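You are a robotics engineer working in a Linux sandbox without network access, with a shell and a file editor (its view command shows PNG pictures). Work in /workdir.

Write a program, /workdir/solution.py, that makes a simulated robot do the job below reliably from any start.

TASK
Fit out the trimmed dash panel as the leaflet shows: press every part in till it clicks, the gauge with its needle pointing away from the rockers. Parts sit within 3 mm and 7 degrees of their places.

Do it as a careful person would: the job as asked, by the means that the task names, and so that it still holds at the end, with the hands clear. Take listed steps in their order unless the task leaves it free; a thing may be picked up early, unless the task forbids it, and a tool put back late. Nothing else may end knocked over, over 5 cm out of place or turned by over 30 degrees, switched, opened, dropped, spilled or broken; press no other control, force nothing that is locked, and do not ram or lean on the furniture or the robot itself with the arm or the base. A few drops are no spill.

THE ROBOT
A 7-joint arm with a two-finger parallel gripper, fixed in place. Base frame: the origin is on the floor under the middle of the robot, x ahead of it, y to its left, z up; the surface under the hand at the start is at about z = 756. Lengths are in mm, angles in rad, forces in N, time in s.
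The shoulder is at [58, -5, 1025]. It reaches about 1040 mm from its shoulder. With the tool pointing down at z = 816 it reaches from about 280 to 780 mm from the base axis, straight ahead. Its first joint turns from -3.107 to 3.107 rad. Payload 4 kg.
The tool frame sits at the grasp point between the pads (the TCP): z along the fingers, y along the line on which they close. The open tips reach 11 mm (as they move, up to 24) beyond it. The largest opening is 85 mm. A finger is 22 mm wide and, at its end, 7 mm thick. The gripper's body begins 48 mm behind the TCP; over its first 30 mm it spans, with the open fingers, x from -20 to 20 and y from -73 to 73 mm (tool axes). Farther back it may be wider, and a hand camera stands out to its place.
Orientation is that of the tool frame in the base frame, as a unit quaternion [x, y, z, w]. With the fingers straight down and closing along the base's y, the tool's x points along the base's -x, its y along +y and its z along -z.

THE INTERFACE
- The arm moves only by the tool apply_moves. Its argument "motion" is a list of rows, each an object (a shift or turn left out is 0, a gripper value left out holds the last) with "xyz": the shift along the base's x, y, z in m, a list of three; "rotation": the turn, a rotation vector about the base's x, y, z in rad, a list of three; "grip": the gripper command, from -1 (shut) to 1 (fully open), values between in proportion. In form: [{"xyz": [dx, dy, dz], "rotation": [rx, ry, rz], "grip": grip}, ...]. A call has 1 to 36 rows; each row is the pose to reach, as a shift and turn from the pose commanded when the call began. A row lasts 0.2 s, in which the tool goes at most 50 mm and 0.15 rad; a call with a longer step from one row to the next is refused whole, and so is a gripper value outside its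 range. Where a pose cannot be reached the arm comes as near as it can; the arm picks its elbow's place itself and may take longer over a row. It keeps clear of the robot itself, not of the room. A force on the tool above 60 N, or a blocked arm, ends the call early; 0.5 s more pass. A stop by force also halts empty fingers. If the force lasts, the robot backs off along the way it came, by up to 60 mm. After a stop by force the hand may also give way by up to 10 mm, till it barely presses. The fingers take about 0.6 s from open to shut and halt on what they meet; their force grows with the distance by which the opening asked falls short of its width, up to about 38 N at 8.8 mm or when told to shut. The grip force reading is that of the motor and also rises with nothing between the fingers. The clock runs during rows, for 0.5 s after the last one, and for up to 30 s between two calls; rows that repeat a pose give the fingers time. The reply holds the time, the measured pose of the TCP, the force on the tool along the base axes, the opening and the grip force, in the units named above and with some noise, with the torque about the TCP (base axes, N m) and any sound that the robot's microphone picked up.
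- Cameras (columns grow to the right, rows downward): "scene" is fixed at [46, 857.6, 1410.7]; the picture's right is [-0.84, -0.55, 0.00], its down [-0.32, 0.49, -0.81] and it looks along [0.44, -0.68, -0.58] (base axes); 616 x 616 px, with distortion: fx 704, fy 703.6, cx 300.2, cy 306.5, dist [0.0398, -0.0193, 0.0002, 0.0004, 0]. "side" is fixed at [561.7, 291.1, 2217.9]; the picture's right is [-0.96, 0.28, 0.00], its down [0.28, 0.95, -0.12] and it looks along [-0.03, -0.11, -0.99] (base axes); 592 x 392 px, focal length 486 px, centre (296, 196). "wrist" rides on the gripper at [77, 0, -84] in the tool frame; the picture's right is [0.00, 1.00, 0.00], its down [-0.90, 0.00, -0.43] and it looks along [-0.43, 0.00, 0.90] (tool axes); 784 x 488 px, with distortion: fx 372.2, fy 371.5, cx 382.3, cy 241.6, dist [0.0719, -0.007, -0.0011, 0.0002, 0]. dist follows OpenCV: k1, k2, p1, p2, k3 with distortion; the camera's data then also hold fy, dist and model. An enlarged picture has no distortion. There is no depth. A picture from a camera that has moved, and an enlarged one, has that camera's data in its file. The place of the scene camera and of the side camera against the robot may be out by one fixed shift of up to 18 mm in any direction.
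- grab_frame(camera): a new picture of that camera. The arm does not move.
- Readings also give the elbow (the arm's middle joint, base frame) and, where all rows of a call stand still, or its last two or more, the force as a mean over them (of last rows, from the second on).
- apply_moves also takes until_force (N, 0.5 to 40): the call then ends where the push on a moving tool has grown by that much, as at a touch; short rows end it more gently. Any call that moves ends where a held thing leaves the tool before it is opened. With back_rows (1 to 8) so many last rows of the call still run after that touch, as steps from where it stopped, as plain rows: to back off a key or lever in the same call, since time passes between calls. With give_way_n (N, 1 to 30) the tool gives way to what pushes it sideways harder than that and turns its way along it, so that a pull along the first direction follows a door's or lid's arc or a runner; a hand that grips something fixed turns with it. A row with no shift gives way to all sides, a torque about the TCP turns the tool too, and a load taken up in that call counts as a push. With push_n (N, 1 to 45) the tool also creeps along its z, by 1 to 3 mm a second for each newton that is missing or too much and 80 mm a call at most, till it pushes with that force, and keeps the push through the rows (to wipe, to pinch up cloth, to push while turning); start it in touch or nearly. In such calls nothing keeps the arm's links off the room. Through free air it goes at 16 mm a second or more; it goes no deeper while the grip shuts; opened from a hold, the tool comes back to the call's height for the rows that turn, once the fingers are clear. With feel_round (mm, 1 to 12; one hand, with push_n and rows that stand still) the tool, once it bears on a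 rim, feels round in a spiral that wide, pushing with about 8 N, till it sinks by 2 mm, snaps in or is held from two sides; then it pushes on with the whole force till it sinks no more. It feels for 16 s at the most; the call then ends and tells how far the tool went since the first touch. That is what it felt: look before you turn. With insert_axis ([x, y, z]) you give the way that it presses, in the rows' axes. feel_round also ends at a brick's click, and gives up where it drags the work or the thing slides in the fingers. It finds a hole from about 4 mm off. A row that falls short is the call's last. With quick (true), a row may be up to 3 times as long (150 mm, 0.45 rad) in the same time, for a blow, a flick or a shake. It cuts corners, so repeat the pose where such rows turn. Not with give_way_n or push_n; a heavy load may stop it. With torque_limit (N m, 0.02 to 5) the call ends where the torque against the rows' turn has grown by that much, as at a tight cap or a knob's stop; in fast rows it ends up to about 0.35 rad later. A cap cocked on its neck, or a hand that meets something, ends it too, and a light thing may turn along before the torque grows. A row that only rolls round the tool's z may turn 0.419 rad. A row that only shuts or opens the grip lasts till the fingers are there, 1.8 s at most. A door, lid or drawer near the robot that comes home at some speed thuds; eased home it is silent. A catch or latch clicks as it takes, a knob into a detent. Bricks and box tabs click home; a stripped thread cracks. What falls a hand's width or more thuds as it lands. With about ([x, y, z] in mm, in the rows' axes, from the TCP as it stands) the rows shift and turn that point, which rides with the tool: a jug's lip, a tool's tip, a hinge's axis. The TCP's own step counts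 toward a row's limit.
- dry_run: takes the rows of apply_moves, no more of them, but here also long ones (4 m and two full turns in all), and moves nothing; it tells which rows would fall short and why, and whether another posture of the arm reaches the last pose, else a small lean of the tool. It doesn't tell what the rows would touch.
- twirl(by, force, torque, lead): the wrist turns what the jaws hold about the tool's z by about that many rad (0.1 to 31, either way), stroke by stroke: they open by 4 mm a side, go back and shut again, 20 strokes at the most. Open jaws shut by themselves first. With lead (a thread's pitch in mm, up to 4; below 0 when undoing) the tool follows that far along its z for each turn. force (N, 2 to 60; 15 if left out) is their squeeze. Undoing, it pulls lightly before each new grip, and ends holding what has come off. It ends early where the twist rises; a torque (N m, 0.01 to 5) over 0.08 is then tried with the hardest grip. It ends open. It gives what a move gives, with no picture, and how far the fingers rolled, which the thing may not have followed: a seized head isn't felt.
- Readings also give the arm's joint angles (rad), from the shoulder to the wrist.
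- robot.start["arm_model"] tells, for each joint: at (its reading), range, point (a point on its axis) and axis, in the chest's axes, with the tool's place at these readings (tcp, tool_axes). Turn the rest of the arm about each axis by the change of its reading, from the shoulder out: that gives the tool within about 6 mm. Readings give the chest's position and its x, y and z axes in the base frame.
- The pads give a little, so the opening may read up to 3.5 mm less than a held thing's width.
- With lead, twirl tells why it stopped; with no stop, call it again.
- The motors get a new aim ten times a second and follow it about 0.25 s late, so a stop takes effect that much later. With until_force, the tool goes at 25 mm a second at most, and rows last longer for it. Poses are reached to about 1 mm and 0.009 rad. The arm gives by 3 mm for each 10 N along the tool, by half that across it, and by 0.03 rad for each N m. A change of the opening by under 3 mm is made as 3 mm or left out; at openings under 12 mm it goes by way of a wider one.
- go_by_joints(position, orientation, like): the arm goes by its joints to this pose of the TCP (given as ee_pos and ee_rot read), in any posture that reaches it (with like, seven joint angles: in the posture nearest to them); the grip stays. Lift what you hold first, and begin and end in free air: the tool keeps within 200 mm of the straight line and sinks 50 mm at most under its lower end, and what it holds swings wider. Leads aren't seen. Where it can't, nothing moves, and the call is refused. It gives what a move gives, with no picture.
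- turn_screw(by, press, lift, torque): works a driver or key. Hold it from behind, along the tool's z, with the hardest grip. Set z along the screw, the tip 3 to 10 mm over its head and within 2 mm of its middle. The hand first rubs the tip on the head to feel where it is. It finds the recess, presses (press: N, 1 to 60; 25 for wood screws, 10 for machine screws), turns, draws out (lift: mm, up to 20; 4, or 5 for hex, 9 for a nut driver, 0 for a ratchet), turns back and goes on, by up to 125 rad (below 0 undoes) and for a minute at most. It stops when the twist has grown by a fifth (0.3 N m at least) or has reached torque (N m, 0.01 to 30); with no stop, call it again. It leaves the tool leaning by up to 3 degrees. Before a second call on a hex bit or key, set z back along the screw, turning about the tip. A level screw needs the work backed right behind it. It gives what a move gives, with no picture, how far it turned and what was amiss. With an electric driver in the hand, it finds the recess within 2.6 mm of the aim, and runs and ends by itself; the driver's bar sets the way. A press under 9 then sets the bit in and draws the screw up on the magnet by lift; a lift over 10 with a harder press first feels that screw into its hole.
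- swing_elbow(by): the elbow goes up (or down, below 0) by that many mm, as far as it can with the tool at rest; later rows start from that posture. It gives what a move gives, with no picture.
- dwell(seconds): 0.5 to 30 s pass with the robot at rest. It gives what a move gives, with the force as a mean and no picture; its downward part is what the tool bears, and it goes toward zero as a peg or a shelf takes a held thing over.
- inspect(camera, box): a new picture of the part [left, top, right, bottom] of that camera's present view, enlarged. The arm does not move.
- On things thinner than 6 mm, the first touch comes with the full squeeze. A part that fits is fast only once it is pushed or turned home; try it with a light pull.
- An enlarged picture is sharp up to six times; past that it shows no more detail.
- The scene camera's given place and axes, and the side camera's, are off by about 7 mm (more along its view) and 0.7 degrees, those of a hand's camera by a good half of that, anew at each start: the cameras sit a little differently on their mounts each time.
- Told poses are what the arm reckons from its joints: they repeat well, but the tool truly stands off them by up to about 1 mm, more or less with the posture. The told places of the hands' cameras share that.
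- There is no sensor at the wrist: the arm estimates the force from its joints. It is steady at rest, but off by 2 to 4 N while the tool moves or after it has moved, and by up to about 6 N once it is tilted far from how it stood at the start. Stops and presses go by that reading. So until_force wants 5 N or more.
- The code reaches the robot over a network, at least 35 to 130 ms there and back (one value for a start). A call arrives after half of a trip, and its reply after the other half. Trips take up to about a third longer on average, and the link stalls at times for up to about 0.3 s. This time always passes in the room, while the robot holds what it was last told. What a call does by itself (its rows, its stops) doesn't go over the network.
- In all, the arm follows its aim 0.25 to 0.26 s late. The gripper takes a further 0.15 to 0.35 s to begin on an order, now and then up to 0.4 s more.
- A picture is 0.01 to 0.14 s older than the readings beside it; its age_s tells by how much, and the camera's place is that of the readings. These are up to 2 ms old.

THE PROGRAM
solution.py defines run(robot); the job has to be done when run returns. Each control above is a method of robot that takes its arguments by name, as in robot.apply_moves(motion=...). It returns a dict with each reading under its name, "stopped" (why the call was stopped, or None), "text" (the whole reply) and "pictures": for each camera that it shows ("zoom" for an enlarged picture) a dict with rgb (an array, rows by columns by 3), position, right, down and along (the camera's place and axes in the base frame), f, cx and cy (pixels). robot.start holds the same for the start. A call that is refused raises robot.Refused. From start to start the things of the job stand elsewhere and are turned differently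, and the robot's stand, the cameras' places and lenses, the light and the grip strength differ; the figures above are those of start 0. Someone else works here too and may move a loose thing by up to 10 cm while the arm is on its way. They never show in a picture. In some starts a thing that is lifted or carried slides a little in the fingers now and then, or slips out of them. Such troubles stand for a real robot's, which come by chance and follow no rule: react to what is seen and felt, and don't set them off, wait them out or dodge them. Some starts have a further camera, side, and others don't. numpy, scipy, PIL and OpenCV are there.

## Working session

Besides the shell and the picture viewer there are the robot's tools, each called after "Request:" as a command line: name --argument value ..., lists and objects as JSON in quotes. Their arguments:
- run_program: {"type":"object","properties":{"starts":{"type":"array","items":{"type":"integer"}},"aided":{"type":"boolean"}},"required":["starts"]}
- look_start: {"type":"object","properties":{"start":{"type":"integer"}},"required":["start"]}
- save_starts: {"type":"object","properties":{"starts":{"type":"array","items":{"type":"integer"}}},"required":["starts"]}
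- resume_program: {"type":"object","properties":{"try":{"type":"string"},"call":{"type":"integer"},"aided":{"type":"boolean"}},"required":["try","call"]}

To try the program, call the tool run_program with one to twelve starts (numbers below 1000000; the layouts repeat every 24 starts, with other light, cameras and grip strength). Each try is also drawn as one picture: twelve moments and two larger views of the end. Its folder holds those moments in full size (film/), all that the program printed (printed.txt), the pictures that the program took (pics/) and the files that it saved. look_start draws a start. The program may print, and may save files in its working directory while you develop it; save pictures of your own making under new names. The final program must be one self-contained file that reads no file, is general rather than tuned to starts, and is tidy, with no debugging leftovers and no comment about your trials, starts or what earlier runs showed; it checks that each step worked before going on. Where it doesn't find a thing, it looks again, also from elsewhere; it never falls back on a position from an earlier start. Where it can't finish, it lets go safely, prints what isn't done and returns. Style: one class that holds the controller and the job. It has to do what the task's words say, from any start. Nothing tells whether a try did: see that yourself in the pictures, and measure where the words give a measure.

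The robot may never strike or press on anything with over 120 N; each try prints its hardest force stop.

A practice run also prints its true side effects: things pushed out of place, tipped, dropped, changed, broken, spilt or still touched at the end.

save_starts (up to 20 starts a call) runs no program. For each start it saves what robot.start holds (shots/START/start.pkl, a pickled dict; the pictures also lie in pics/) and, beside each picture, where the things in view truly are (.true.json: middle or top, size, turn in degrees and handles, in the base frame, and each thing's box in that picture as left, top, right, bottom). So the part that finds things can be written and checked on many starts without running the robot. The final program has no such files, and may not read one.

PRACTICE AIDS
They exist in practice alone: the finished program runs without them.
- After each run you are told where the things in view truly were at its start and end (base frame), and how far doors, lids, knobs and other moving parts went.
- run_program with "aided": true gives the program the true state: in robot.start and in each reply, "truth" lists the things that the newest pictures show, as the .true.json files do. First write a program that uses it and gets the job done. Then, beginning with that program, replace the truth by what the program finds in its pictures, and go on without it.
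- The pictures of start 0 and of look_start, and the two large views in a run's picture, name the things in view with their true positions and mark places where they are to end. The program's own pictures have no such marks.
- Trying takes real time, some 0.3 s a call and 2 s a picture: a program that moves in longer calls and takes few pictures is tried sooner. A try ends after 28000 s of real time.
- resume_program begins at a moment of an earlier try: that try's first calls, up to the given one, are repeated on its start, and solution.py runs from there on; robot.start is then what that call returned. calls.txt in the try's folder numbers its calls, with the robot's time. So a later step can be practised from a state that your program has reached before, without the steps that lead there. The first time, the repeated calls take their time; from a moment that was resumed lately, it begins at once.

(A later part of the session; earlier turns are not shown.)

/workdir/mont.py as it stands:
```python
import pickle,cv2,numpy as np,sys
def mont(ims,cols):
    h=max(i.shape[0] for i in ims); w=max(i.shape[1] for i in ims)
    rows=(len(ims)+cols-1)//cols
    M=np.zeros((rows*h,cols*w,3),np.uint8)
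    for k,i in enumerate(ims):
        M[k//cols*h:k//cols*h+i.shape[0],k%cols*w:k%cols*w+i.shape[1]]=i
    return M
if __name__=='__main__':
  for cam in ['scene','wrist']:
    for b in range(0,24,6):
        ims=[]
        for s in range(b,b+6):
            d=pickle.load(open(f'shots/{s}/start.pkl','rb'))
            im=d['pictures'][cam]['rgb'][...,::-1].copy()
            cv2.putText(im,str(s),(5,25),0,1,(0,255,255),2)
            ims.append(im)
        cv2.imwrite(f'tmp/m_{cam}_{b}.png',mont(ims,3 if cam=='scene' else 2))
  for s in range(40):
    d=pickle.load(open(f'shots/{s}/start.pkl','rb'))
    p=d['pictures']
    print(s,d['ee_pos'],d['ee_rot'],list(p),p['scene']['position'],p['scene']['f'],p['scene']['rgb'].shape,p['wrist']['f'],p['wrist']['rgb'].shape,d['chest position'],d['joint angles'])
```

View /workdir/start0/pics/000_scene.png

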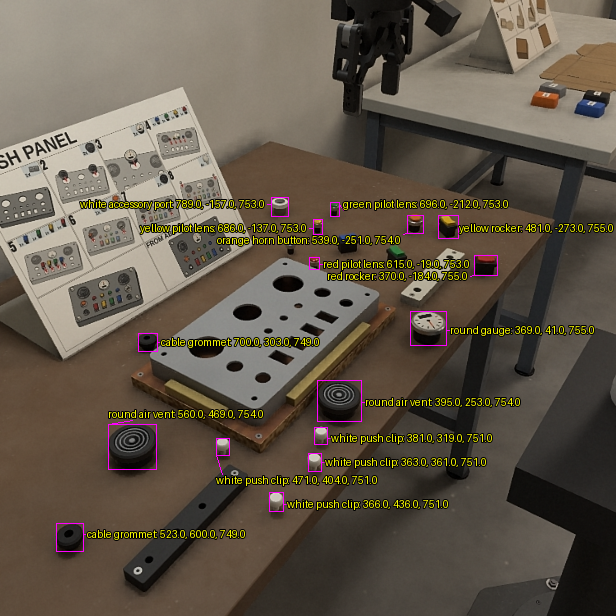

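View /workdir/runs/008_start0/film.png

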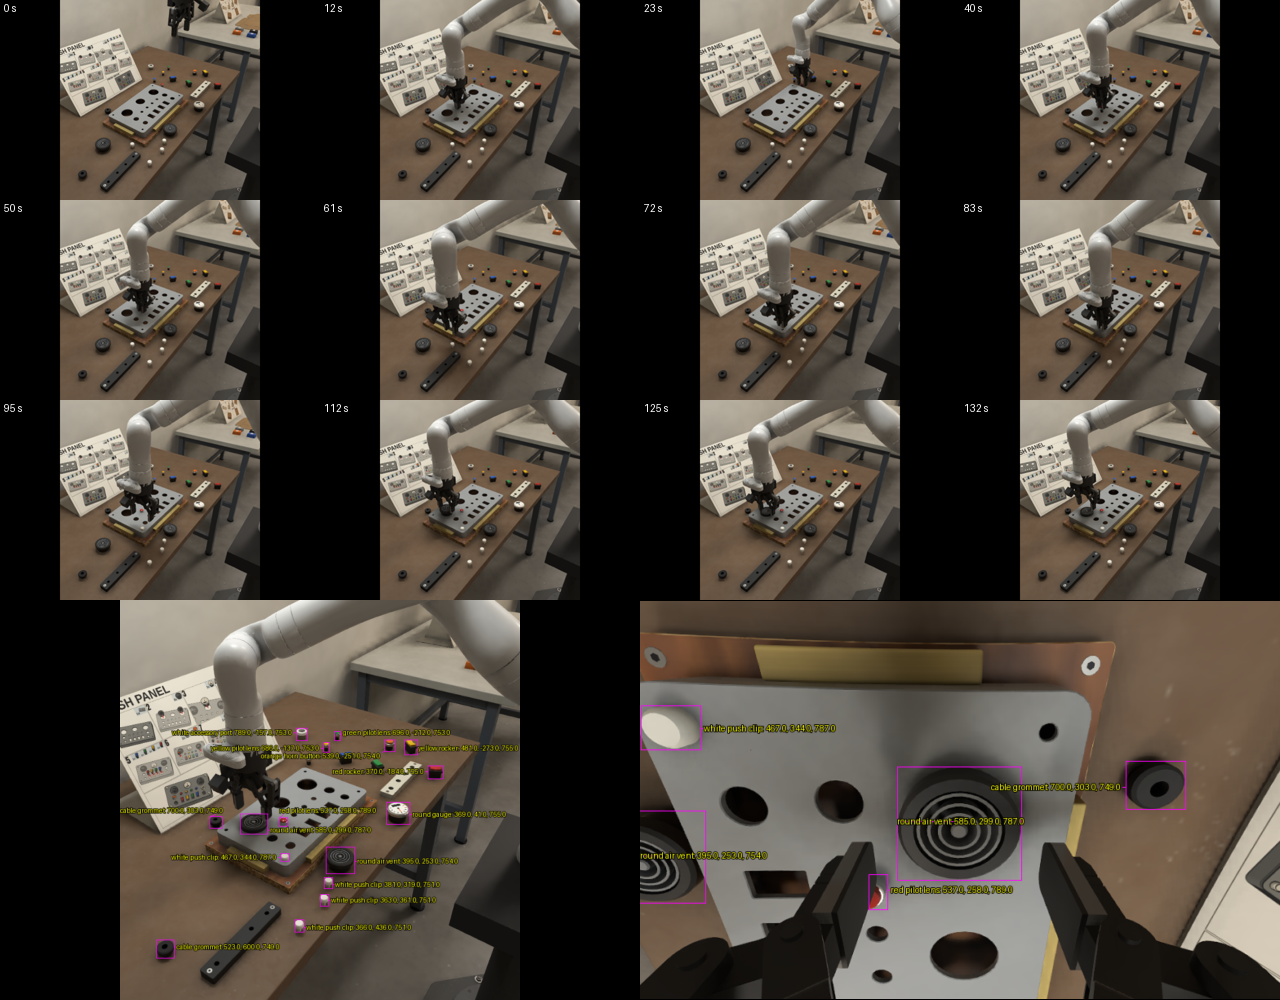

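```bash
cd /workdir && cat shots/0/pics/000_scene.true.json | head -60; tail -45 runs/008_start0/solution.py; ls runs/008_start0/pics; cat runs/008_start0/printed.txt | cut -c1-330 | head -70
```

```text
{"time_s": 0.0, "things": [{"name": "round air vent", "centre": [395.0, 253.0, 754.0], "size": [58.0, 58.0, 28.0], "yaw": -174.0, "tilt": 0, "foot_top_z": [740.0, 768.0], "box": [317, 380, 361, 421]}, {"name": "round air vent", "centre": [560.0, 469.0, 754.0], "size": [58.0, 58.0, 28.0], "yaw": -127.0, "tilt": 0, "foot_top_z": [740.0, 768.0], "box": [108, 424, 156, 469]}, {"name": "round gauge", "centre": [369.0, 41.0, 755.0], "size": [52.0, 52.0, 31.0], "yaw": 52.0, "tilt": 0, "foot_top_z": [740.0, 771.0], "box": [410, 311, 446, 345]}, {"name": "orange horn button", "centre": [539.0, -251.0, 754.0], "size": [30.0, 30.0, 29.0], "yaw": 11.0, "tilt": 0, "foot_top_z": [740.0, 769.0], "box": [407, 215, 423, 233]}, {"name": "white accessory port", "centre": [789.0, -157.0, 753.0], "size": [32.0, 32.0, 27.0], "yaw": -13.0, "tilt": 0, "foot_top_z": [740.0, 767.0], "box": [271, 197, 288, 216]}, {"name": "cable grommet", "centre": [700.0, 303.0, 749.0], "size": [28.0, 28.0, 18.0], "yaw": -2.0, "tilt": 0, "foot_top_z": [740.0, 758.0], "box": [138, 333, 157, 351]}, {"name": "cable grommet", "centre": [523.0, 600.0, 749.0], "size": [28.0, 28.0, 18.0], "yaw": 111.0, "tilt": 0, "foot_top_z": [740.0, 758.0], "box": [56, 523, 83, 551]}, {"name": "white push clip", "centre": [366.0, 436.0, 751.0], "size": [16.0, 16.0, 22.0], "yaw": 125.0, "tilt": 0, "foot_top_z": [740.0, 762.0], "box": [269, 492, 283, 511]}, {"name": "white push clip", "centre": [471.0, 404.0, 751.0], "size": [16.0, 16.0, 22.0], "yaw": -35.0, "tilt": 0, "foot_top_z": [740.0, 762.0], "box": [216, 438, 229, 455]}, {"name":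 "white push clip", "centre": [381.0, 319.0, 751.0], "size": [16.0, 16.0, 22.0], "yaw": -66.0, "tilt": 0, "foot_top_z": [740.0, 762.0], "box": [314, 427, 327, 444]}, {"name": "white push clip", "centre": [363.0, 361.0, 751.0], "size": [16.0, 16.0, 22.0], "yaw": 171.0, "tilt": 0, "foot_top_z": [740.0, 762.0], "box": [308, 453, 321, 471]}, {"name": "red pilot lens", "centre": [615.0, -19.0, 753.0], "size": [18.0, 18.0, 27.0], "yaw": -42.0, "tilt": 0, "foot_top_z": [740.0, 766.0], "box": [309, 257, 319, 269]}, {"name": "red rocker", "centre": [370.0, -184.0, 755.0], "size": [22.0, 36.0, 30.0], "yaw": 119.0, "tilt": 0, "foot_top_z": [740.0, 770.0], "box": [474, 255, 497, 275]}, {"name": "yellow pilot lens", "centre": [686.0, -137.0, 753.0], "size": [18.0, 18.0, 27.0], "yaw": 132.0, "tilt": 0, "foot_top_z": [740.0, 766.0], "box": [313, 219, 322, 234]}, {"name": "yellow rocker", "centre": [481.0, -273.0, 755.0], "size": [22.0, 36.0, 30.0], "yaw": 54.0, "tilt": 0, "foot_top_z": [740.0, 770.0], "box": [438, 215, 458, 238]}, {"name": "green pilot lens", "centre": [696.0, -212.0, 753.0], "size": [18.0, 18.0, 27.0], "yaw": 43.0, "tilt": 0, "foot_top_z": [740.0, 766.0], "box": [330, 202, 339, 216]}]}def like(p,yaw):
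    a=np.arctan2(p[1],p[0]-60); return [a,0.6,0,1.3,0,1.3,(yaw-a+np.pi)%(2*np.pi)-np.pi]
np.set_printoptions(suppress=True)
def run(robot):
    b=B(robot)
    P0=np.array([545.5-1.05,200.6-0.6]); th=-1.570
    def hole(u,v): return P0+u*np.array([np.cos(th),np.sin(th)])+v*np.array([-np.sin(th),np.cos(th)])
    R=tool(np.pi/2)
    h=hole(-50,20)
    b.jgo([*h,930],R,like=like(h,np.pi/2))
    b.go([*h,830],grip=-1); b.show('above')
    b.go([*h,805],step=2,until_force=6); b.show('touch'); print(b.last['text'])
    b.go(b.cp+[0,0,0],hold=2); b.show('rest')
    b.go(b.cp+[0,0,-3],hold=2); b.show('-3')
    b.go(b.cp+[0,0,-3],hold=2); b.show('-6')
    b.go([*h,860],grip=gv(40)); b.show('up')
    def job(c,d,zhead,hole_,yawg,yawh,offs,tag):
        c=np.array(c,float)
        b.go([b.cp[0],b.cp[1],870],grip=gv(d+14))
        b.exact([*c,850],tool(yawg)); b.show(tag+' over')
        b.pic('wrist',tag='over'); b.zoomat([*c,760],30,'overz')
        zt=740+zhead+1+tip(d)
        b.exact([*c,zt+22]); b.zoomat([*c,760],30,'prez')
        b.exact([*c,zt]); b.show('at')
        b.go(b.cp,grip=-1); b.show('grip')
        b.go([*c,860]); b.show('lift'); b.zoomat(b.p+[0,0,-24],30,'handz')
        for o in offs:
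            t=hole_+o
            b.exact([*t,zt+49+6],tool(yawh)); b.show('hover')
            if o is offs[0]: b.pic('wrist',tag='hover'); b.zoomat(b.p+[0,0,-30],35,'hoverz')
            b.go(b.cp+[0,0,-14],step=2,until_force=6); b.show('down %s'%(o,))
            if not b.last['stopped']: break
            b.go([*t,zt+49+6])
        for k in range(9):
            b.go(b.cp+[0,0,-2],hold=0); b.show('  push')
            if 'sound' in b.last['text'] or b.last['contact_force'][2]>30: print(b.last['text']); break
        b.zoomat(b.p+[0,0,-24],30,'inz')
        b.go(b.cp,grip=gv(d+8)); b.show('open')
        b.go(b.cp+[0,0,40]); b.zoomat([*hole_,795],30,'donez')
        print([t for t in b.last['truth'] if np.hypot(*(np.array(t['centre'][:2])-hole_))<10])
    A=np.array
    job([615,-19],18,14,hole(-57,-8),np.pi/2,np.pi/2,[A([0,2.5]),A([0,2.]),A([0,1.5]),A([0,1.]),A([0,.5]),A([0,0])],'lens')
    job([471,404],16,14,hole(-143,-78),np.pi/2,np.pi/2,[A([0,2.5]),A([0,2.]),A([0,1.5]),A([0,1.]),A([0,.5]),A([0,0])],'clip')
    job([560,469],58,18,hole(-98,40),np.pi/2,np.pi/2,[A([0,2.5]),A([0,2.]),A([0,1.5]),A([0,1.]),A([0,.5]),A([0,0])],'vent')
    b.save()
000_scene.json
000_scene.png
000_side.json
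000_side.png
000_wrist.json
000_wrist.png
015_wrist.json
015_wrist.png
016_zoom.json
016_zoom.png
020_zoom.json
020_zoom.png
027_zoom.json
027_zoom.png
032_wrist.json
032_wrist.png
033_zoom.json
033_zoom.png
063_zoom.json
063_zoom.png
067_zoom.json
067_zoom.png
073_wrist.json
073_wrist.png
074_zoom.json
074_zoom.png
078_zoom.json
078_zoom.png
085_zoom.json
085_zoom.png
090_wrist.json
090_wrist.png
091_zoom.json
091_zoom.png
115_zoom.json
115_zoom.png
118_zoom.json
118_zoom.png
124_wrist.json
124_wrist.png
125_zoom.json
125_zoom.png
130_zoom.json
130_zoom.png
137_zoom.json
137_zoom.png
141_wrist.json
141_wrist.png
142_zoom.json
142_zoom.png
166_zoom.json
166_zoom.png
170_zoom.json
170_zoom.png
above t 6.6 p [564.3 250.  830.1] cmd [564.4 250.  830. ] rerr [ 0.     0.003 -0.003] F [0.0, 0.0, -0.5] w 0.0 31.0 q [0.492, 0.805, 0.063, 1.365, -0.056, 0.976, 1.15] None {}
touch t 9.5 p [564.8 249.8 813.8] cmd [564.8 249.8 813.8] rerr [0. 0. 0.] F [0.3, 0.4, 0.9] w 0.0 30.9 q [0.49, 0.827, 0.059, 1.377, -0.054, 0.941, 1.15] stopped in row 12: the force on the tool changed by as much as was asked; the commanded pose now lies on the row's line, as far along as the tool got {'stopped in row 12': "the
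t: 9.5
ee_pos: [564.8, 249.8, 813.8]
ee_rot: [0.708, 0.706, -0.001, -0.001]
contact_force: [0.3, 0.4, 0.9]
ft_torque: [-0.07, 0.18, 0.18]
gripper_width: 0.0
grip_force: 30.9
joint angles: [0.49, 0.827, 0.059, 1.377, -0.054, 0.941, 1.15]
elbow: [336.0, 141.0, 1309.0]
joints allow a turn about the tool's z of: [4.887, -2.618]
chest position: [-0.0, 0.1, 1024.9]
chest axes: [[1.0, 0.0, 0.0], [0.0, 1.0, 0.0], [0.0, 0.0, 1.0]]
stopped in row 12: the force on the tool changed by as much as was asked; the commanded pose now lies on the row's line, as far along as the tool got
rest t 10.7 p [564.9 249.9 813.9] cmd [564.8 249.8 813.8] rerr [-0.    -0.003  0.   ] F [0.5, 0.6, 0.6] w 0.0 30.8 q [0.49, 0.827, 0.059, 1.377, -0.054, 0.939, 1.15] None {'mean force': [0.45, 0.51, 0.6]}
-3 t 11.8 p [564.9 249.9 813.8] cmd [564.8 249.8 810.8] rerr [-0.    -0.003  0.   ] F [-1.1, -0.2, 5.4] w 0.0 28.0 q [0.49, 0.827, 0.059, 1.377, -0.054, 0.939, 1.15] None {'mean force': [-1.18, -0.25, 5.35]}
-6 t 13.0 p [565.  249.9 813.8] cmd [564.8 249.8 807.8] rerr [-0.    -0.003  0.   ] F [-2.6, -1.0, 10.2] w 0.0 27.7 q [0.49, 0.827, 0.059, 1.377, -0.052, 0.937, 1.15] None {'mean force': [-2.67, -0.99, 10.23]}
up t 14.4 p [564.3 250.8 859.4] cmd [564.4 250.  860. ] rerr [-0.    -0.006  0.   ] F [0.0, 0.6, -0.4] w 40.1 0.0 q [0.489, 0.764, 0.054, 1.337, -0.044, 1.04, 1.14] None {}
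lens over t 19.2 p [614.8 -18.7 849.7] cmd [615.4 -19.2 849.5] rerr [ 0.    -0.006  0.006] F [0.0, 0.7, 0.0] w 32.0 0.1 q [-0.019, 0.761, 0.031, 1.382, -0.026, 0.998, 1.635] None {}
at t 24.3 p [615.  -18.8 780. ] cmd [615.2 -19.4 780. ] rerr [-0.001 -0.001  0.003] F [0.4, 0.8, -0.1] w 32.0 0.1 q [-0.01, 0.873, 0.045, 1.408, -0.044, 0.878, 1.637] None {}
grip t 25.7 p [615.  -19.1 779.9] cmd [615.2 -19.4 780. ] rerr [-0.001 -0.001  0.003] F [0.3, 0.8, -0.1] w 17.3 37.4 q [-0.01, 0.874, 0.045, 1.408, -0.044, 0.878, 1.637] None {'mean force': [0.47, 0.84, 0.08]}
lift t 26.9 p [614.6 -18.8 859.9] cmd [615. -19. 860.] rerr [-0.001 -0.001  0.003] F [0.8, 0.5, -0.8] w 17.3 37.3 q [-0.014, 0.761, 0.038, 1.346, -0.028, 1.056, 1.625] None {}
hover t 30.7 p [537.3 259.8 834.5] cmd [537.4 259.6 834.8] rerr [-0.003 -0.006  0.006] F [0.3, -0.2, -0.6] w 17.3 37.8 q [0.532, 0.759, 0.058, 1.445, -0.045, 0.939, 1.114] None {}
down [0.  2.5] t 32.6 p [537.4 259.8 829.7] cmd [537.4 259.8 829.7] rerr [0. 0. 0.] F [-0.1, -0.3, 0.8] w 17.3 37.6 q [0.529, 0.766, 0.056, 1.447, -0.044, 0.93, 1.112] stopped in row 6: the force on the tool changed by as much as was asked; the commanded pose now lies on the row's line, as far along as the tool got {'stopped in 
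hover t 35.9 p [536.2 259.1 834.4] cmd [536.8 258.8 834.4] rerr [-0.001  0.001 -0.003] F [0.4, 1.1, -0.1] w 17.3 38.2 q [0.531, 0.756, 0.058, 1.45, -0.045, 0.937, 1.105] None {}
down [0. 2.] t 37.5 p [536.2 258.9 829.8] cmd [536.2 258.9 829.8] rerr [0. 0. 0.] F [0.0, 0.7, 0.3] w 17.3 38.4 q [0.529, 0.763, 0.054, 1.454, -0.044, 0.927, 1.103] stopped in row 5: the force on the tool changed by as much as was asked; the commanded pose now lies on the row's line, as far along as the tool got {'stopped in row
hover t 40.6 p [536.3 258.1 834.2] cmd [536.2 258.4 834.6] rerr [-0.001 -0.001 -0.   ] F [0.4, 0.3, -0.7] w 17.3 37.5 q [0.527, 0.756, 0.054, 1.45, -0.042, 0.935, 1.105] None {}
down [0.  1.5] t 42.3 p [536.3 258.2 829.9] cmd [536.3 258.2 829.9] rerr [0. 0. 0.] F [0.7, 1.0, -0.2] w 17.3 37.5 q [0.525, 0.763, 0.052, 1.454, -0.04, 0.925, 1.103] stopped in row 6: the force on the tool changed by as much as was asked; the commanded pose now lies on the row's line, as far along as the tool got {'stopped in r
hover t 45.4 p [536.  258.2 834. ] cmd [535.8 257.7 834.3] rerr [-0.001 -0.001  0.   ] F [-0.1, 0.7, -0.2] w 17.3 38.0 q [0.525, 0.756, 0.051, 1.452, -0.04, 0.934, 1.101] None {}
down [0. 1.] t 47.4 p [535.8 257.7 819.3] cmd [535.8 257.7 820.3] rerr [-0.  0.  0.] F [0.6, 0.4, -0.3] w 17.3 37.8 q [0.524, 0.777, 0.049, 1.464, -0.038, 0.901, 1.103] None {}
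  push t 48.1 p [536.3 257.5 818.6] cmd [535.8 257.7 818.3] rerr [-0.001 -0.001  0.   ] F [0.7, 0.2, -0.3] w 17.3 37.7 q [0.524, 0.778, 0.049, 1.466, -0.038, 0.899, 1.103] None {}
  push t 48.9 p [536.2 257.7 817.2] cmd [535.8 257.7 816.3] rerr [-0.001 -0.001  0.   ] F [0.8, -0.7, 2.1] w 17.3 37.8 q [0.524, 0.78, 0.047, 1.468, -0.038, 0.895, 1.103] None {}
  push t 49.7 p [536.3 257.7 817.1] cmd [535.8 257.7 814.3] rerr [ 0.001 -0.001  0.   ] F [-0.2, -1.1, 5.7] w 17.3 37.8 q [0.522, 0.782, 0.047, 1.466, -0.038, 0.895, 1.103] None {}
  push t 50.5 p [536.4 257.7 817. ] cmd [535.8 257.7 812.3] rerr [-0.001 -0.004 -0.003] F [-0.8, -2.6, 9.2] w 17.3 37.4 q [0.524, 0.782, 0.047, 1.466, -0.038, 0.894, 1.1] None {}
  push t 51.2 p [536.5 257.7 816.9] cmd [535.8 257.7 810.3] rerr [-0.001 -0.004 -0.003] F [-1.7, -3.5, 12.4] w 17.3 37.5 q [0.524, 0.782, 0.047, 1.466, -0.037, 0.894, 1.1] None {}
  push t 52.0 p [536.5 257.2 816. ] cmd [535.8 257.7 808.3] rerr [ 0.001 -0.001 -0.003] F [-2.0, -4.0, 14.0] w 17.3 38.1 q [0.522, 0.784, 0.047, 1.468, -0.038, 0.892, 1.101] None {'heard': 'snap'}
  push t 52.8 p [536.5 257.2 816. ] cmd [535.8 257.7 806.3] rerr [-0.001 -0.001 -0.003] F [-2.9, -4.3, 17.7] w 17.3 38.1 q [0.522, 0.784, 0.047, 1.468, -0.038, 0.892, 1.101] None {}
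  push t 53.6 p [536.5 257.2 816. ] cmd [535.8 257.7 804.3] rerr [ 0.001 -0.004 -0.003] F [-4.0, -5.0, 21.4] w 17.3 37.4 q [0.522, 0.784, 0.045, 1.468, -0.037, 0.89, 1.101] None {}
  push t 54.3 p [536.5 257.2 816. ] cmd [535.8 257.7 802.3] rerr [ 0.001 -0.004  0.   ] F [-5.2, -5.7, 24.7] w 17.3 37.4 q [0.52, 0.784, 0.045, 1.468, -0.038, 0.89, 1.101] None {}
open t 56.0 p [536.7 257.6 815.9] cmd [535.8 257.7 802.3] rerr [ 0.004 -0.004  0.   ] F [0.9, 0.2, -0.7] w 25.8 0.0 q [0.517, 0.78, 0.04, 1.471, -0.038, 0.887, 1.103] None {'mean force': [0.71, -0.07, 0.0]}
[{'name': 'red pilot lens', 'centre': [536.0, 258.0, 789.0], 'size': [18.0, 18.0, 27.0], 'yaw': -43.0, 'tilt': 0, 'foot_top_z': [776.0, 803.0]}]
clip over t 61.3 p [470.6 403.8 849. ] cmd [470.6 404.2 849.5] rerr [ 0.004 -0.001  0.001] F [-0.9, 0.8, -0.2] w 29.9 0.0 q [0.792, 0.808, 0.04, 1.285, -0.042, 1.052, 0.833] None {}
at t 66.3 p [471.4 404.1 779.9] cmd [471.  404.2 780. ] rerr [ 0.003 -0.    -0.004] F [1.7, 0.3, -0.5] w 29.9 0.0 q [0.785, 0.915, 0.03, 1.312, -0.042, 0.934, 0.827] None {}
grip t 67.7 p [471.5 404.2 779.9] cmd [471.  404.2 780. ] rerr [ 0.003 -0.    -0.004] F [1.9, 0.3, -0.3] w 16.0 37.8 q [0.785, 0.915, 0.03, 1.312, -0.042, 0.934, 0.827] None {'mean force': [1.85, 0.39, -0.4]}
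lift t 68.7 p [470.5 404.  859.3] cmd [471. 404. 860.] rerr [ 0.003 -0.    -0.004] F [0.8, 0.7, -1.0] w 16.0 37.3 q [0.782, 0.806, 0.023, 1.25, -0.03, 1.105, 0.815] None {}
hover t 71.5 p [466.2 345.4 834.1] cmd [466.6 345.4 834.7] rerr [ 0.001 -0.001 -0.   ] F [0.2, 0.1, -0.2] w 16.0 37.7 q [0.726, 0.74, 0.044, 1.485, -0.04, 0.916, 0.899] None {}
down [0.  2.5] t 73.4 p [466.6 345.6 829.9] cmd [466.6 345.6 829.9] rerr [0. 0. 0.] F [-0.1, 0.0, 0.2] w 16.0 37.9 q [0.726, 0.747, 0.042, 1.487, -0.038, 0.909, 0.897] stopped in row 5: the force on the tool changed by as much as was asked; the commanded pose now lies on the row's line, as far along as the tool got {'stopped in 
hover t 76.5 p [467.1 345.3 834.3] cmd [467.  345.1 834.2] rerr [-0.004 -0.001  0.001] F [0.2, 0.4, 0.2] w 16.0 37.5 q [0.731, 0.742, 0.045, 1.482, -0.03, 0.92, 0.897] None {}
down [0. 2.] t 78.2 p [466.1 344.4 828.9] cmd [466.1 344.4 828.9] rerr [0. 0. 0.] F [0.7, 0.3, 0.3] w 16.0 37.4 q [0.73, 0.749, 0.042, 1.491, -0.028, 0.906, 0.895] stopped in row 5: the force on the tool changed by as much as was asked; the commanded pose now lies on the row's line, as far along as the tool got {'stopped in row 
hover t 81.2 p [466.4 344.2 833.5] cmd [466.  343.6 834.2] rerr [ 0.004  0.004 -0.007] F [1.6, 0.4, 0.3] w 16.0 38.3 q [0.721, 0.74, 0.038, 1.489, -0.035, 0.915, 0.897] None {}
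down [0.  1.5] t 83.2 p [467.  343.9 820.2] cmd [466.  343.6 820.2] rerr [ 0.008 -0.003  0.003] F [1.0, 0.3, -0.2] w 16.0 37.6 q [0.719, 0.756, 0.035, 1.51, -0.031, 0.869, 0.904] None {}
  push t 84.0 p [467.1 343.7 818.1] cmd [466.  343.6 818.2] rerr [ 0.008 -0.003  0.001] F [0.6, 0.3, -0.1] w 16.0 37.9 q [0.717, 0.759, 0.033, 1.511, -0.031, 0.864, 0.904] None {}
  push t 84.8 p [467.2 343.7 817.4] cmd [466.  343.6 816.2] rerr [ 0.01  -0.004  0.003] F [0.4, 0.2, 2.4] w 16.0 37.7 q [0.717, 0.759, 0.033, 1.513, -0.031, 0.86, 0.904] None {}
  push t 85.5 p [467.3 343.7 817.3] cmd [466.  343.6 814.2] rerr [ 0.01  -0.001  0.003] F [-0.5, -0.6, 5.1] w 16.0 37.7 q [0.717, 0.761, 0.033, 1.511, -0.031, 0.86, 0.904] None {}
  push t 86.3 p [467.3 343.7 817. ] cmd [466.  343.6 812.2] rerr [ 0.01  -0.001  0.001] F [-1.4, -1.5, 8.5] w 16.0 37.5 q [0.717, 0.761, 0.033, 1.511, -0.031, 0.86, 0.904] None {}
  push t 87.1 p [467.3 343.7 816.9] cmd [466.  343.6 810.2] rerr [ 0.01  -0.004  0.001] F [-2.5, -2.2, 12.0] w 16.0 37.7 q [0.717, 0.761, 0.031, 1.511, -0.031, 0.86, 0.904] None {}
  push t 87.9 p [467.1 343.3 816.1] cmd [466.  343.6 808.2] rerr [ 0.01  -0.004  0.001] F [-2.0, -3.0, 13.3] w 16.0 37.8 q [0.717, 0.761, 0.031, 1.515, -0.031, 0.855, 0.902] None {'heard': 'snap'}
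  push t 88.7 p [467.2 343.4 815.9] cmd [466.  343.6 806.2] rerr [ 0.007 -0.004 -0.001] F [-3.1, -4.4, 16.9] w 16.0 37.8 q [0.717, 0.763, 0.033, 1.513, -0.03, 0.857, 0.901] None {}
  push t 89.4 p [467.3 343.4 815.8] cmd [466.  343.6 804.2] rerr [ 0.01  -0.004 -0.001] F [-3.6, -4.7, 18.5] w 16.0 37.5 q [0.717, 0.763, 0.033, 1.513, -0.03, 0.857, 0.901] None {}
  push t 90.3 p [467.5 343.5 815.7] cmd [466.  343.6 802.2] rerr [ 0.006  0.    -0.001] F [-4.5, -5.6, 21.4] w 16.0 38.0 q [0.717, 0.766, 0.033, 1.506, -0.03, 0.866, 0.899] None {}
open t 92.4 p [467.2 343.4 815.7] cmd [466.  343.6 802.2] rerr [ 0.006 -0.003 -0.001] F [1.0, -0.2, -0.6] w 24.5 0.1 q [0.717, 0.763, 0.031, 1.511, -0.03, 0.86, 0.897] None {'mean force': [1.07, 0.04, -0.55]}
[{'name': 'white push clip', 'centre': [467.0, 344.0, 787.0], 'size': [16.0, 16.0, 22.0], 'yaw': -34.0, 'tilt': 0, 'foot_top_z': [776.0, 798.0]}]
vent over t 97.8 p [560.1 469.  849.2] cmd [559.4 468.6 849.3] rerr [ 0.007 -0.004 -0.001] F [0.9, 0.2, 0.1] w 71.7 0.0 q [0.759, 1.101, 0.028, 0.651, -0.026, 1.388, 0.831] None {}
at t 103.2 p [560.6 470.  778.7] cmd [559.6 468.9 778.4] rerr [ 0.009  0.    -0.003] F [0.5, 0.5, 0.5] w 72.1 0.0 q [0.766, 1.187, 0.03, 0.686, -0.014, 1.279, 0.822] None {}
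grip t 105.0 p [560.5 469.3 778.4] cmd [559.6 468.9 778.4] rerr [ 0.007  0.001 -0.003] F [0.7, 0.6, 0.5] w 57.1 37.4 q [0.766, 1.187, 0.03, 0.688, -0.014, 1.279, 0.822] None {'mean force': [0.72, 0.57, 0.58]}
lift t 106.2 p [560.7 469.9 859.4] cmd [560. 469. 860.] rerr [ 0.006  0.003 -0.004] F [0.7, 0.3, -1.0] w 57.1 37.6 q [0.764, 1.121, 0.024, 0.574, -0.009, 1.463, 0.822] None {}
hover t 109.8 p [584.9 300.8 834.2] cmd [583.8 300.7 834.1] rerr [ 0.004 -0.001  0.001] F [0.9, 0.8, 0.8] w 57.1 37.6 q [0.531, 0.892, 0.021, 1.161, -0.012, 1.094, 1.066] None {}
down [0.  2.5] t 111.9 p [584.8 300.6 827.7] cmd [584.8 300.6 827.7] rerr [0. 0. 0.] F [1.1, 0.8, 0.8] w 57.1 38.1 q [0.527, 0.897, 0.016, 1.169, -0.012, 1.075, 1.068] stopped in row 7: the force on the tool changed by as much as was asked; the commanded pose now lies on the row's line, as far along as the tool got {'stopped in 
hover t 115.0 p [583.7 300.  833.8] cmd [584.6 299.6 833.5] rerr [-0.008  0.     0.   ] F [1.9, 1.2, -0.7] w 57.1 37.9 q [0.527, 0.887, 0.017, 1.171, -0.012, 1.086, 1.061] None {}
```

```bash
cd /workdir && python -c "
import cv2,glob
from mont import mont
f=['015_wrist','016_zoom','020_zoom','027_zoom','032_wrist','033_zoom','073_wrist','091_zoom','124_wrist','130_zoom','141_wrist','142_zoom']
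ims=[cv2.resize(cv2.imread('runs/008_start0/pics/%s.png'%n),None,fx=0.75,fy=0.75,interpolation=cv2.INTER_AREA) for n in f]
cv2.imwrite('tmp/a.png',mont(ims,3))
"
```

```text
(no output)
```

View /workdir/tmp/a.png

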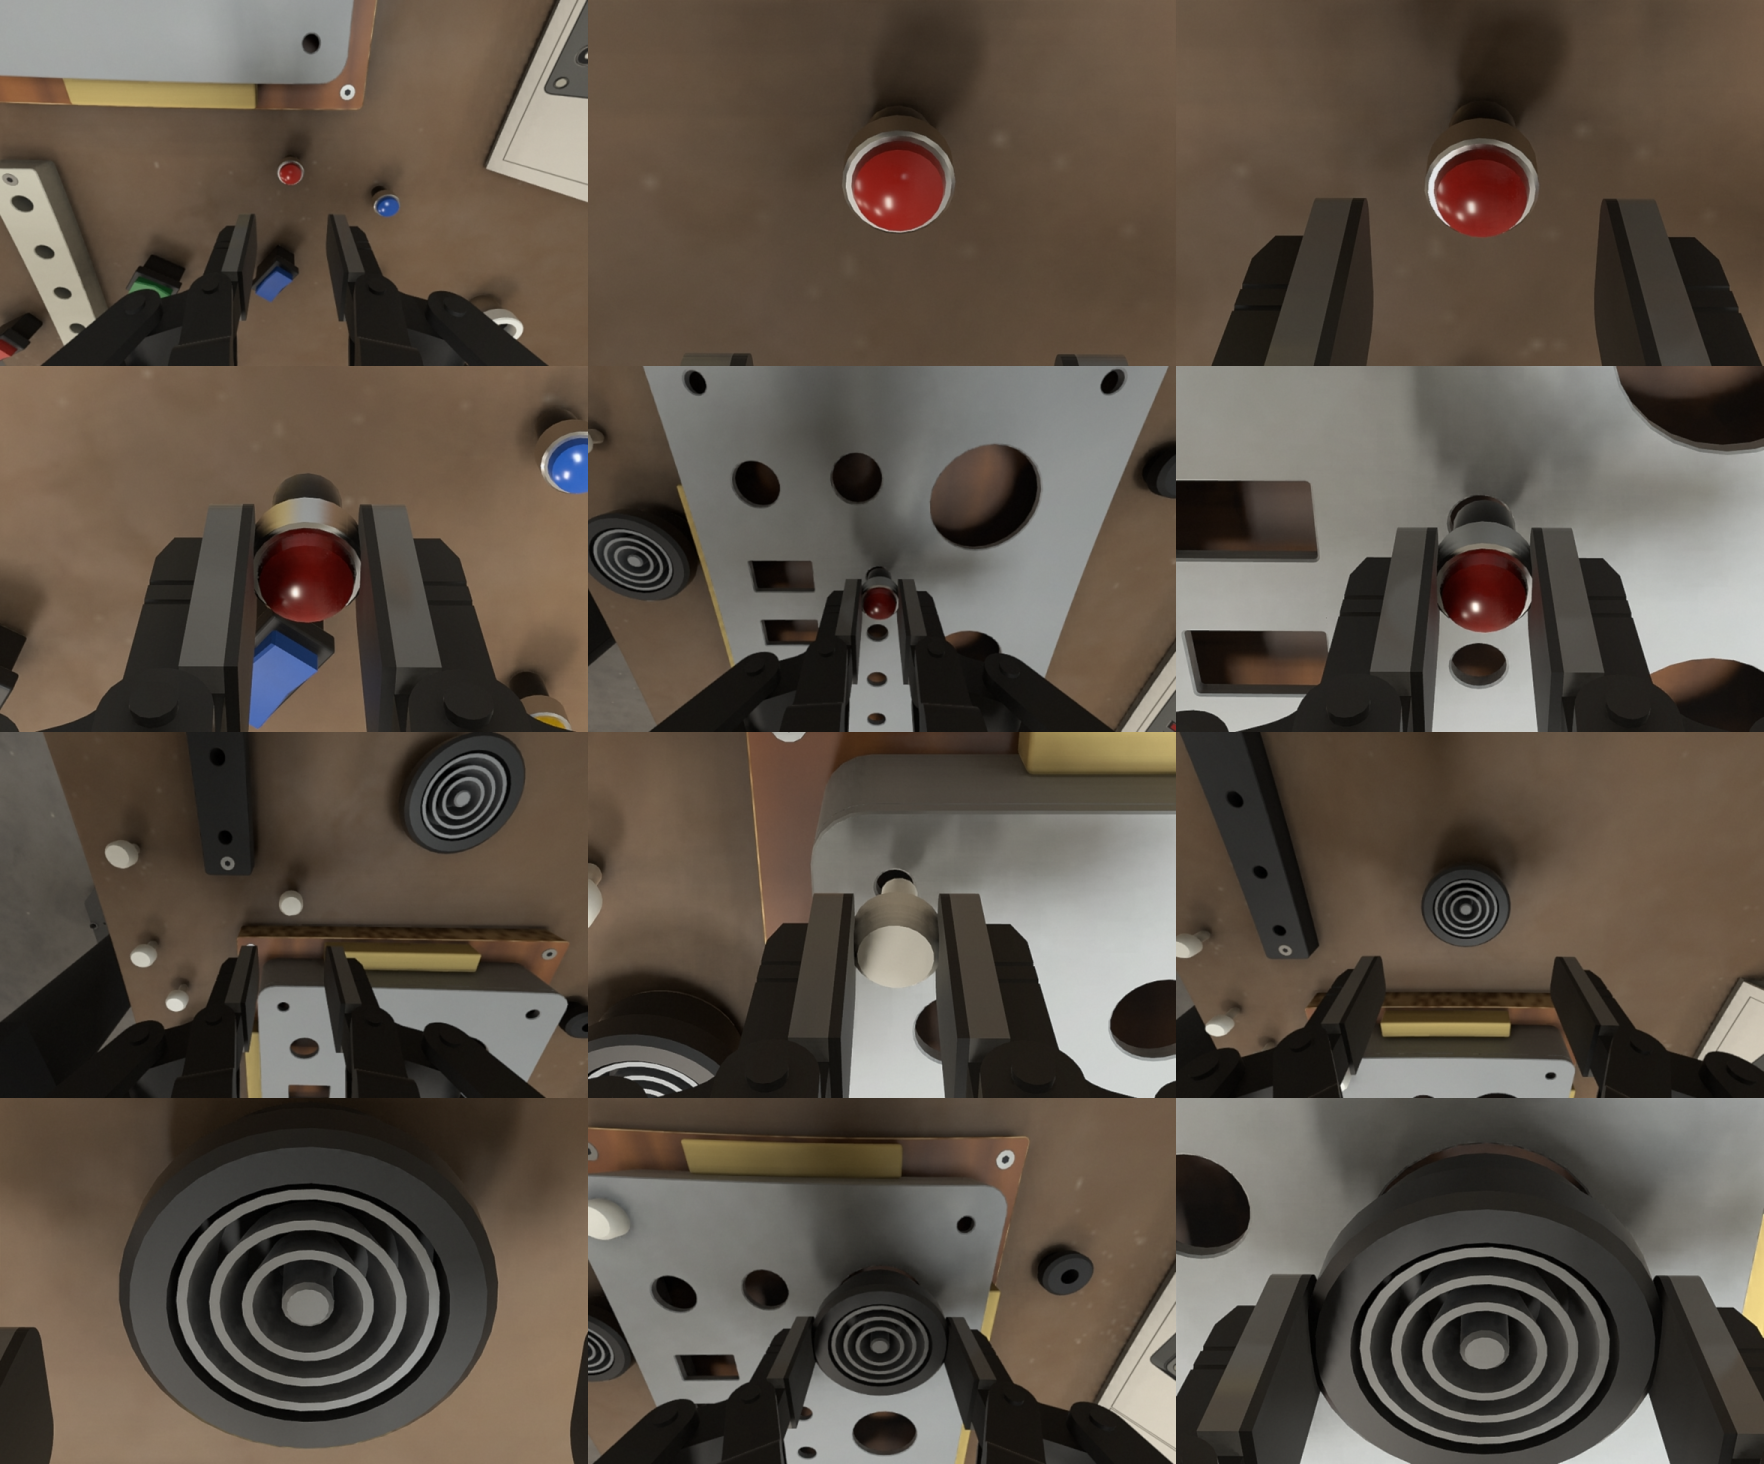

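```bash
cd /workdir && df -h . | tail -1 && python -c "
import pickle,numpy as np
from scipy.spatial.transform import Rotation as Rot
np.set_printoptions(suppress=True,precision=3,linewidth=200)
d=pickle.load(open('shots/0/start.pkl','rb')); print(d.keys()); print(d['arm_model']); print({k:v for k,v in d['pictures']['wrist'].items() if k!='rgb'})
for s in range(0,40,3):
    d=pickle.load(open(f'shots/{s}/start.pkl','rb')); P=d['pictures']['wrist']; R=Rot.from_quat(d['ee_rot']).as_matrix()
    j=d['arm_model']['joints'] if 'joints' in d['arm_model'] else None
    print(s,R.T@(np.array(P['position'])-d['ee_pos']),R.T@P['along'],P['f'],P['rgb'].shape,d['chest position'],j[0]['point'],j[1]['point'],d['ee_pos'])
"; cat runs/008_start0/calls.txt | head -5; cat runs/008_start0/pics/016_zoom.json
```

```text
/dev/vda        252G  1.8G   80G   3% /
dict_keys(['stopped', 'text', 't', 'ee_pos', 'ee_rot', 'contact_force', 'ft_torque', 'gripper_width', 'grip_force', 'joint angles', 'elbow', 'chest position', 'chest axes', 'pictures', 'arm_model'])
{'at': [-0.39898, 0.36408, -0.97302, 1.35054, 0.2988, 1.57848, 2.60141], 'range': [[-3.05433, 3.05433], [-2.19911, 2.19911], [-3.05433, 3.05433], [0.03491, 2.53073], [-3.05433, 3.05433], [-2.04204, 2.04204], [-3.05433, 3.05433]], 'point': [[60.0, 0.0, -128.4], [57.9, -5.0, 0.0], [124.5, -39.9, 196.6], [190.4, -63.8, 395.1], [366.0, 48.4, 398.7], [456.8, 103.0, 399.6], [456.9, 103.2, 232.2]], 'axis': [[0.0, 0.0, 1.0], [0.3886, 0.9214, 0.0], [-0.3281, 0.1384, -0.9344], [-0.4931, 0.8187, 0.2944], [-0.858, -0.5137, -0.0085], [-0.5137, 0.858, 0.0], [-0.0007, -0.0004, 1.0]], 'slides': [False, False, False, False, False, False, False], 'tcp': [457.0, 103.3, 90.1], 'tool_axes': [[-1.0, 0.0006, -0.0007], [0.0006, 1.0, 0.0004], [0.0007, 0.0004, -1.0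]]}
{'position': array([ 381. ,  104.1, 1199.7]), 'right': array([0.002, 1.   , 0.   ]), 'down': array([ 0.903, -0.002,  0.43 ]), 'along': array([ 0.43 , -0.   , -0.903]), 'f': 372.2, 'cx': 382.3, 'cy': 241.6, 'fy': 371.5, 'dist': array([ 0.072, -0.007, -0.001,  0.   ,  0.   ]), 'model': 'radial', 'age_s': 0.044}
1 4.9 s go_by_joints
2 6.6 s apply_moves
3 9.5 s apply_moves
4 10.7 s apply_moves
5 11.8 s apply_moves
{"position": [615.1, 58.6, 934.5], "right": [1.0, 0.0065, 0.0002], "down": [0.0058, -0.903, 0.4294], "along": [0.0029, -0.4294, -0.9031], "f": 1553.7, "cx": 393.3, "cy": 290.1, "age_s": 0.044}Traceback (most recent call last):
  File "<string>", line 9, in <module>
    print(s,R.T@(np.array(P['position'])-d['ee_pos']),R.T@P['along'],P['f'],P['rgb'].shape,d['chest position'],j[0]['point'],j[1]['point'],d['ee_pos'])
                                                                                                               ~^^^
TypeError: 'NoneType' object is not subscriptable
```

```bash
cd /workdir && python -c "
import pickle,numpy as np
from scipy.spatial.transform import Rotation as Rot
np.set_printoptions(suppress=True,precision=3,linewidth=200)
for s in range(0,40,3):
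    d=pickle.load(open(f'shots/{s}/start.pkl','rb')); P=d['pictures']['wrist']; R=Rot.from_quat(d['ee_rot']).as_matrix()
    j=d['arm_model']['point']
    print(s,R.T@(np.array(P['position'])-d['ee_pos']),R.T@P['along'],P['f'],P['rgb'].shape[:2],d['chest position'],j[0],d['ee_pos'],d['ee_rot'])
"; python - <<'E'
import cv2
from mont import mont
ims=[cv2.imread(f'/workdir/shots/{s}/pics/000_wrist.png') for s in range(24,40)]
cv2.imwrite('/workdir/tmp/a.png',cv2.resize(mont(ims,4),None,fx=.55,fy=.55,interpolation=cv2.INTER_AREA))
E
```

```text
0 [ 75.8   0.6 -84.8] [-0.43  -0.     0.903] 372.2 (488, 784) [-0.0, 0.1, 1024.9] [60.0, 0.0, -128.4] [456.8, 103.5, 1114.9] [0.0, 1.0, 0.0, 0.0]
3 [ 78.033   1.044 -84.856] [-0.43  -0.002  0.903] 372.2 (488, 784) [0.0, -0.2, 1024.9] [60.0, 0.0, -128.4] [156.0, 432.6, 1046.2] [0.001, 1.0, 0.0, 0.001]
6 [ 78.1    -0.431 -84.701] [-0.432 -0.001  0.902] 372.2 (488, 784) [0.1, -0.1, 1024.9] [60.0, 0.0, -128.4] [309.7, 313.9, 1084.0] [0.0, 1.0, 0.001, 0.0]
9 [ 77.93   -0.53  -84.857] [-0.43  -0.     0.903] 372.2 (488, 784) [0.2, 0.1, 1024.8] [60.0, 0.0, -128.4] [525.8, 152.1, 1094.2] [0.0, 1.0, 0.001, 0.001]
12 [ 74.6  -0.2 -82.3] [-0.431  0.002  0.903] 372.2 (488, 784) [-0.1, 0.1, 1024.7] [60.0, 0.0, -128.4] [478.5, 258.1, 1021.1] [0.0, 1.0, 0.0, 0.0]
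15 [ 77.899   0.756 -84.6  ] [-0.43  -0.001  0.903] 372.2 (488, 784) [0.1, 0.1, 1024.7] [60.0, 0.0, -128.4] [455.2, 150.6, 1083.3] [-0.001, 1.0, 0.0, 0.0]
18 [ 76.6   1.2 -84.6] [-0.431  0.001  0.902] 372.2 (488, 784) [0.1, -0.1, 1024.8] [60.0, 0.0, -128.4] [436.8, -143.4, 1072.7] [0.0, 1.0, 0.0, 0.0]
21 [ 76.    1.1 -84.8] [-0.43   0.     0.903] 372.2 (488, 784) [-0.0, 0.1, 1024.7] [60.0, 0.0, -128.4] [460.0, 8.1, 1085.2] [0.0, 1.0, 0.0, 0.0]
24 [ 77.067   1.054 -84.446] [-0.431 -0.001  0.902] 372.2 (488, 784) [-0.1, -0.2, 1024.9] [60.0, 0.0, -128.4] [458.2, -38.4, 1089.9] [-0.001, 1.0, 0.0, -0.001]
27 [ 77.7     0.831 -84.702] [-0.431  0.001  0.903] 372.2 (488, 784) [0.1, -0.1, 1024.9] [60.0, 0.0, -128.4] [109.9, 360.3, 1097.6] [0.0, 1.0, -0.001, 0.0]
30 [ 73.9  -0.2 -81.3] [-0.43   0.002  0.903] 372.2 (488, 784) [-0.0, 0.0, 1024.8] [60.0, 0.0, -128.4] [447.1, 286.6, 1038.6] [0.0, 1.0, 0.0, 0.0]
33 [ 75.898   1.152 -84.6  ] [-0.431 -0.     0.902] 372.2 (488, 784) [0.0, 0.1, 1024.8] [60.0, 0.0, -128.4] [446.0, 111.9, 1071.3] [-0.001, 1.0, 0.0, 0.0]
36 [ 75.9  -0.6 -84.7] [-0.431 -0.001  0.902] 372.2 (488, 784) [0.1, 0.1, 1024.7] [60.0, 0.0, -128.4] [108.7, 432.5, 1017.1] [0.0, 1.0, 0.0, 0.0]
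39 [ 77.5  -1.1 -85. ] [-0.43   0.001  0.902] 372.2 (488, 784) [-0.1, 0.0, 1024.8] [60.0, 0.0, -128.4] [410.0, 182.4, 1096.5] [0.0, 1.0, 0.0, 0.0]
```

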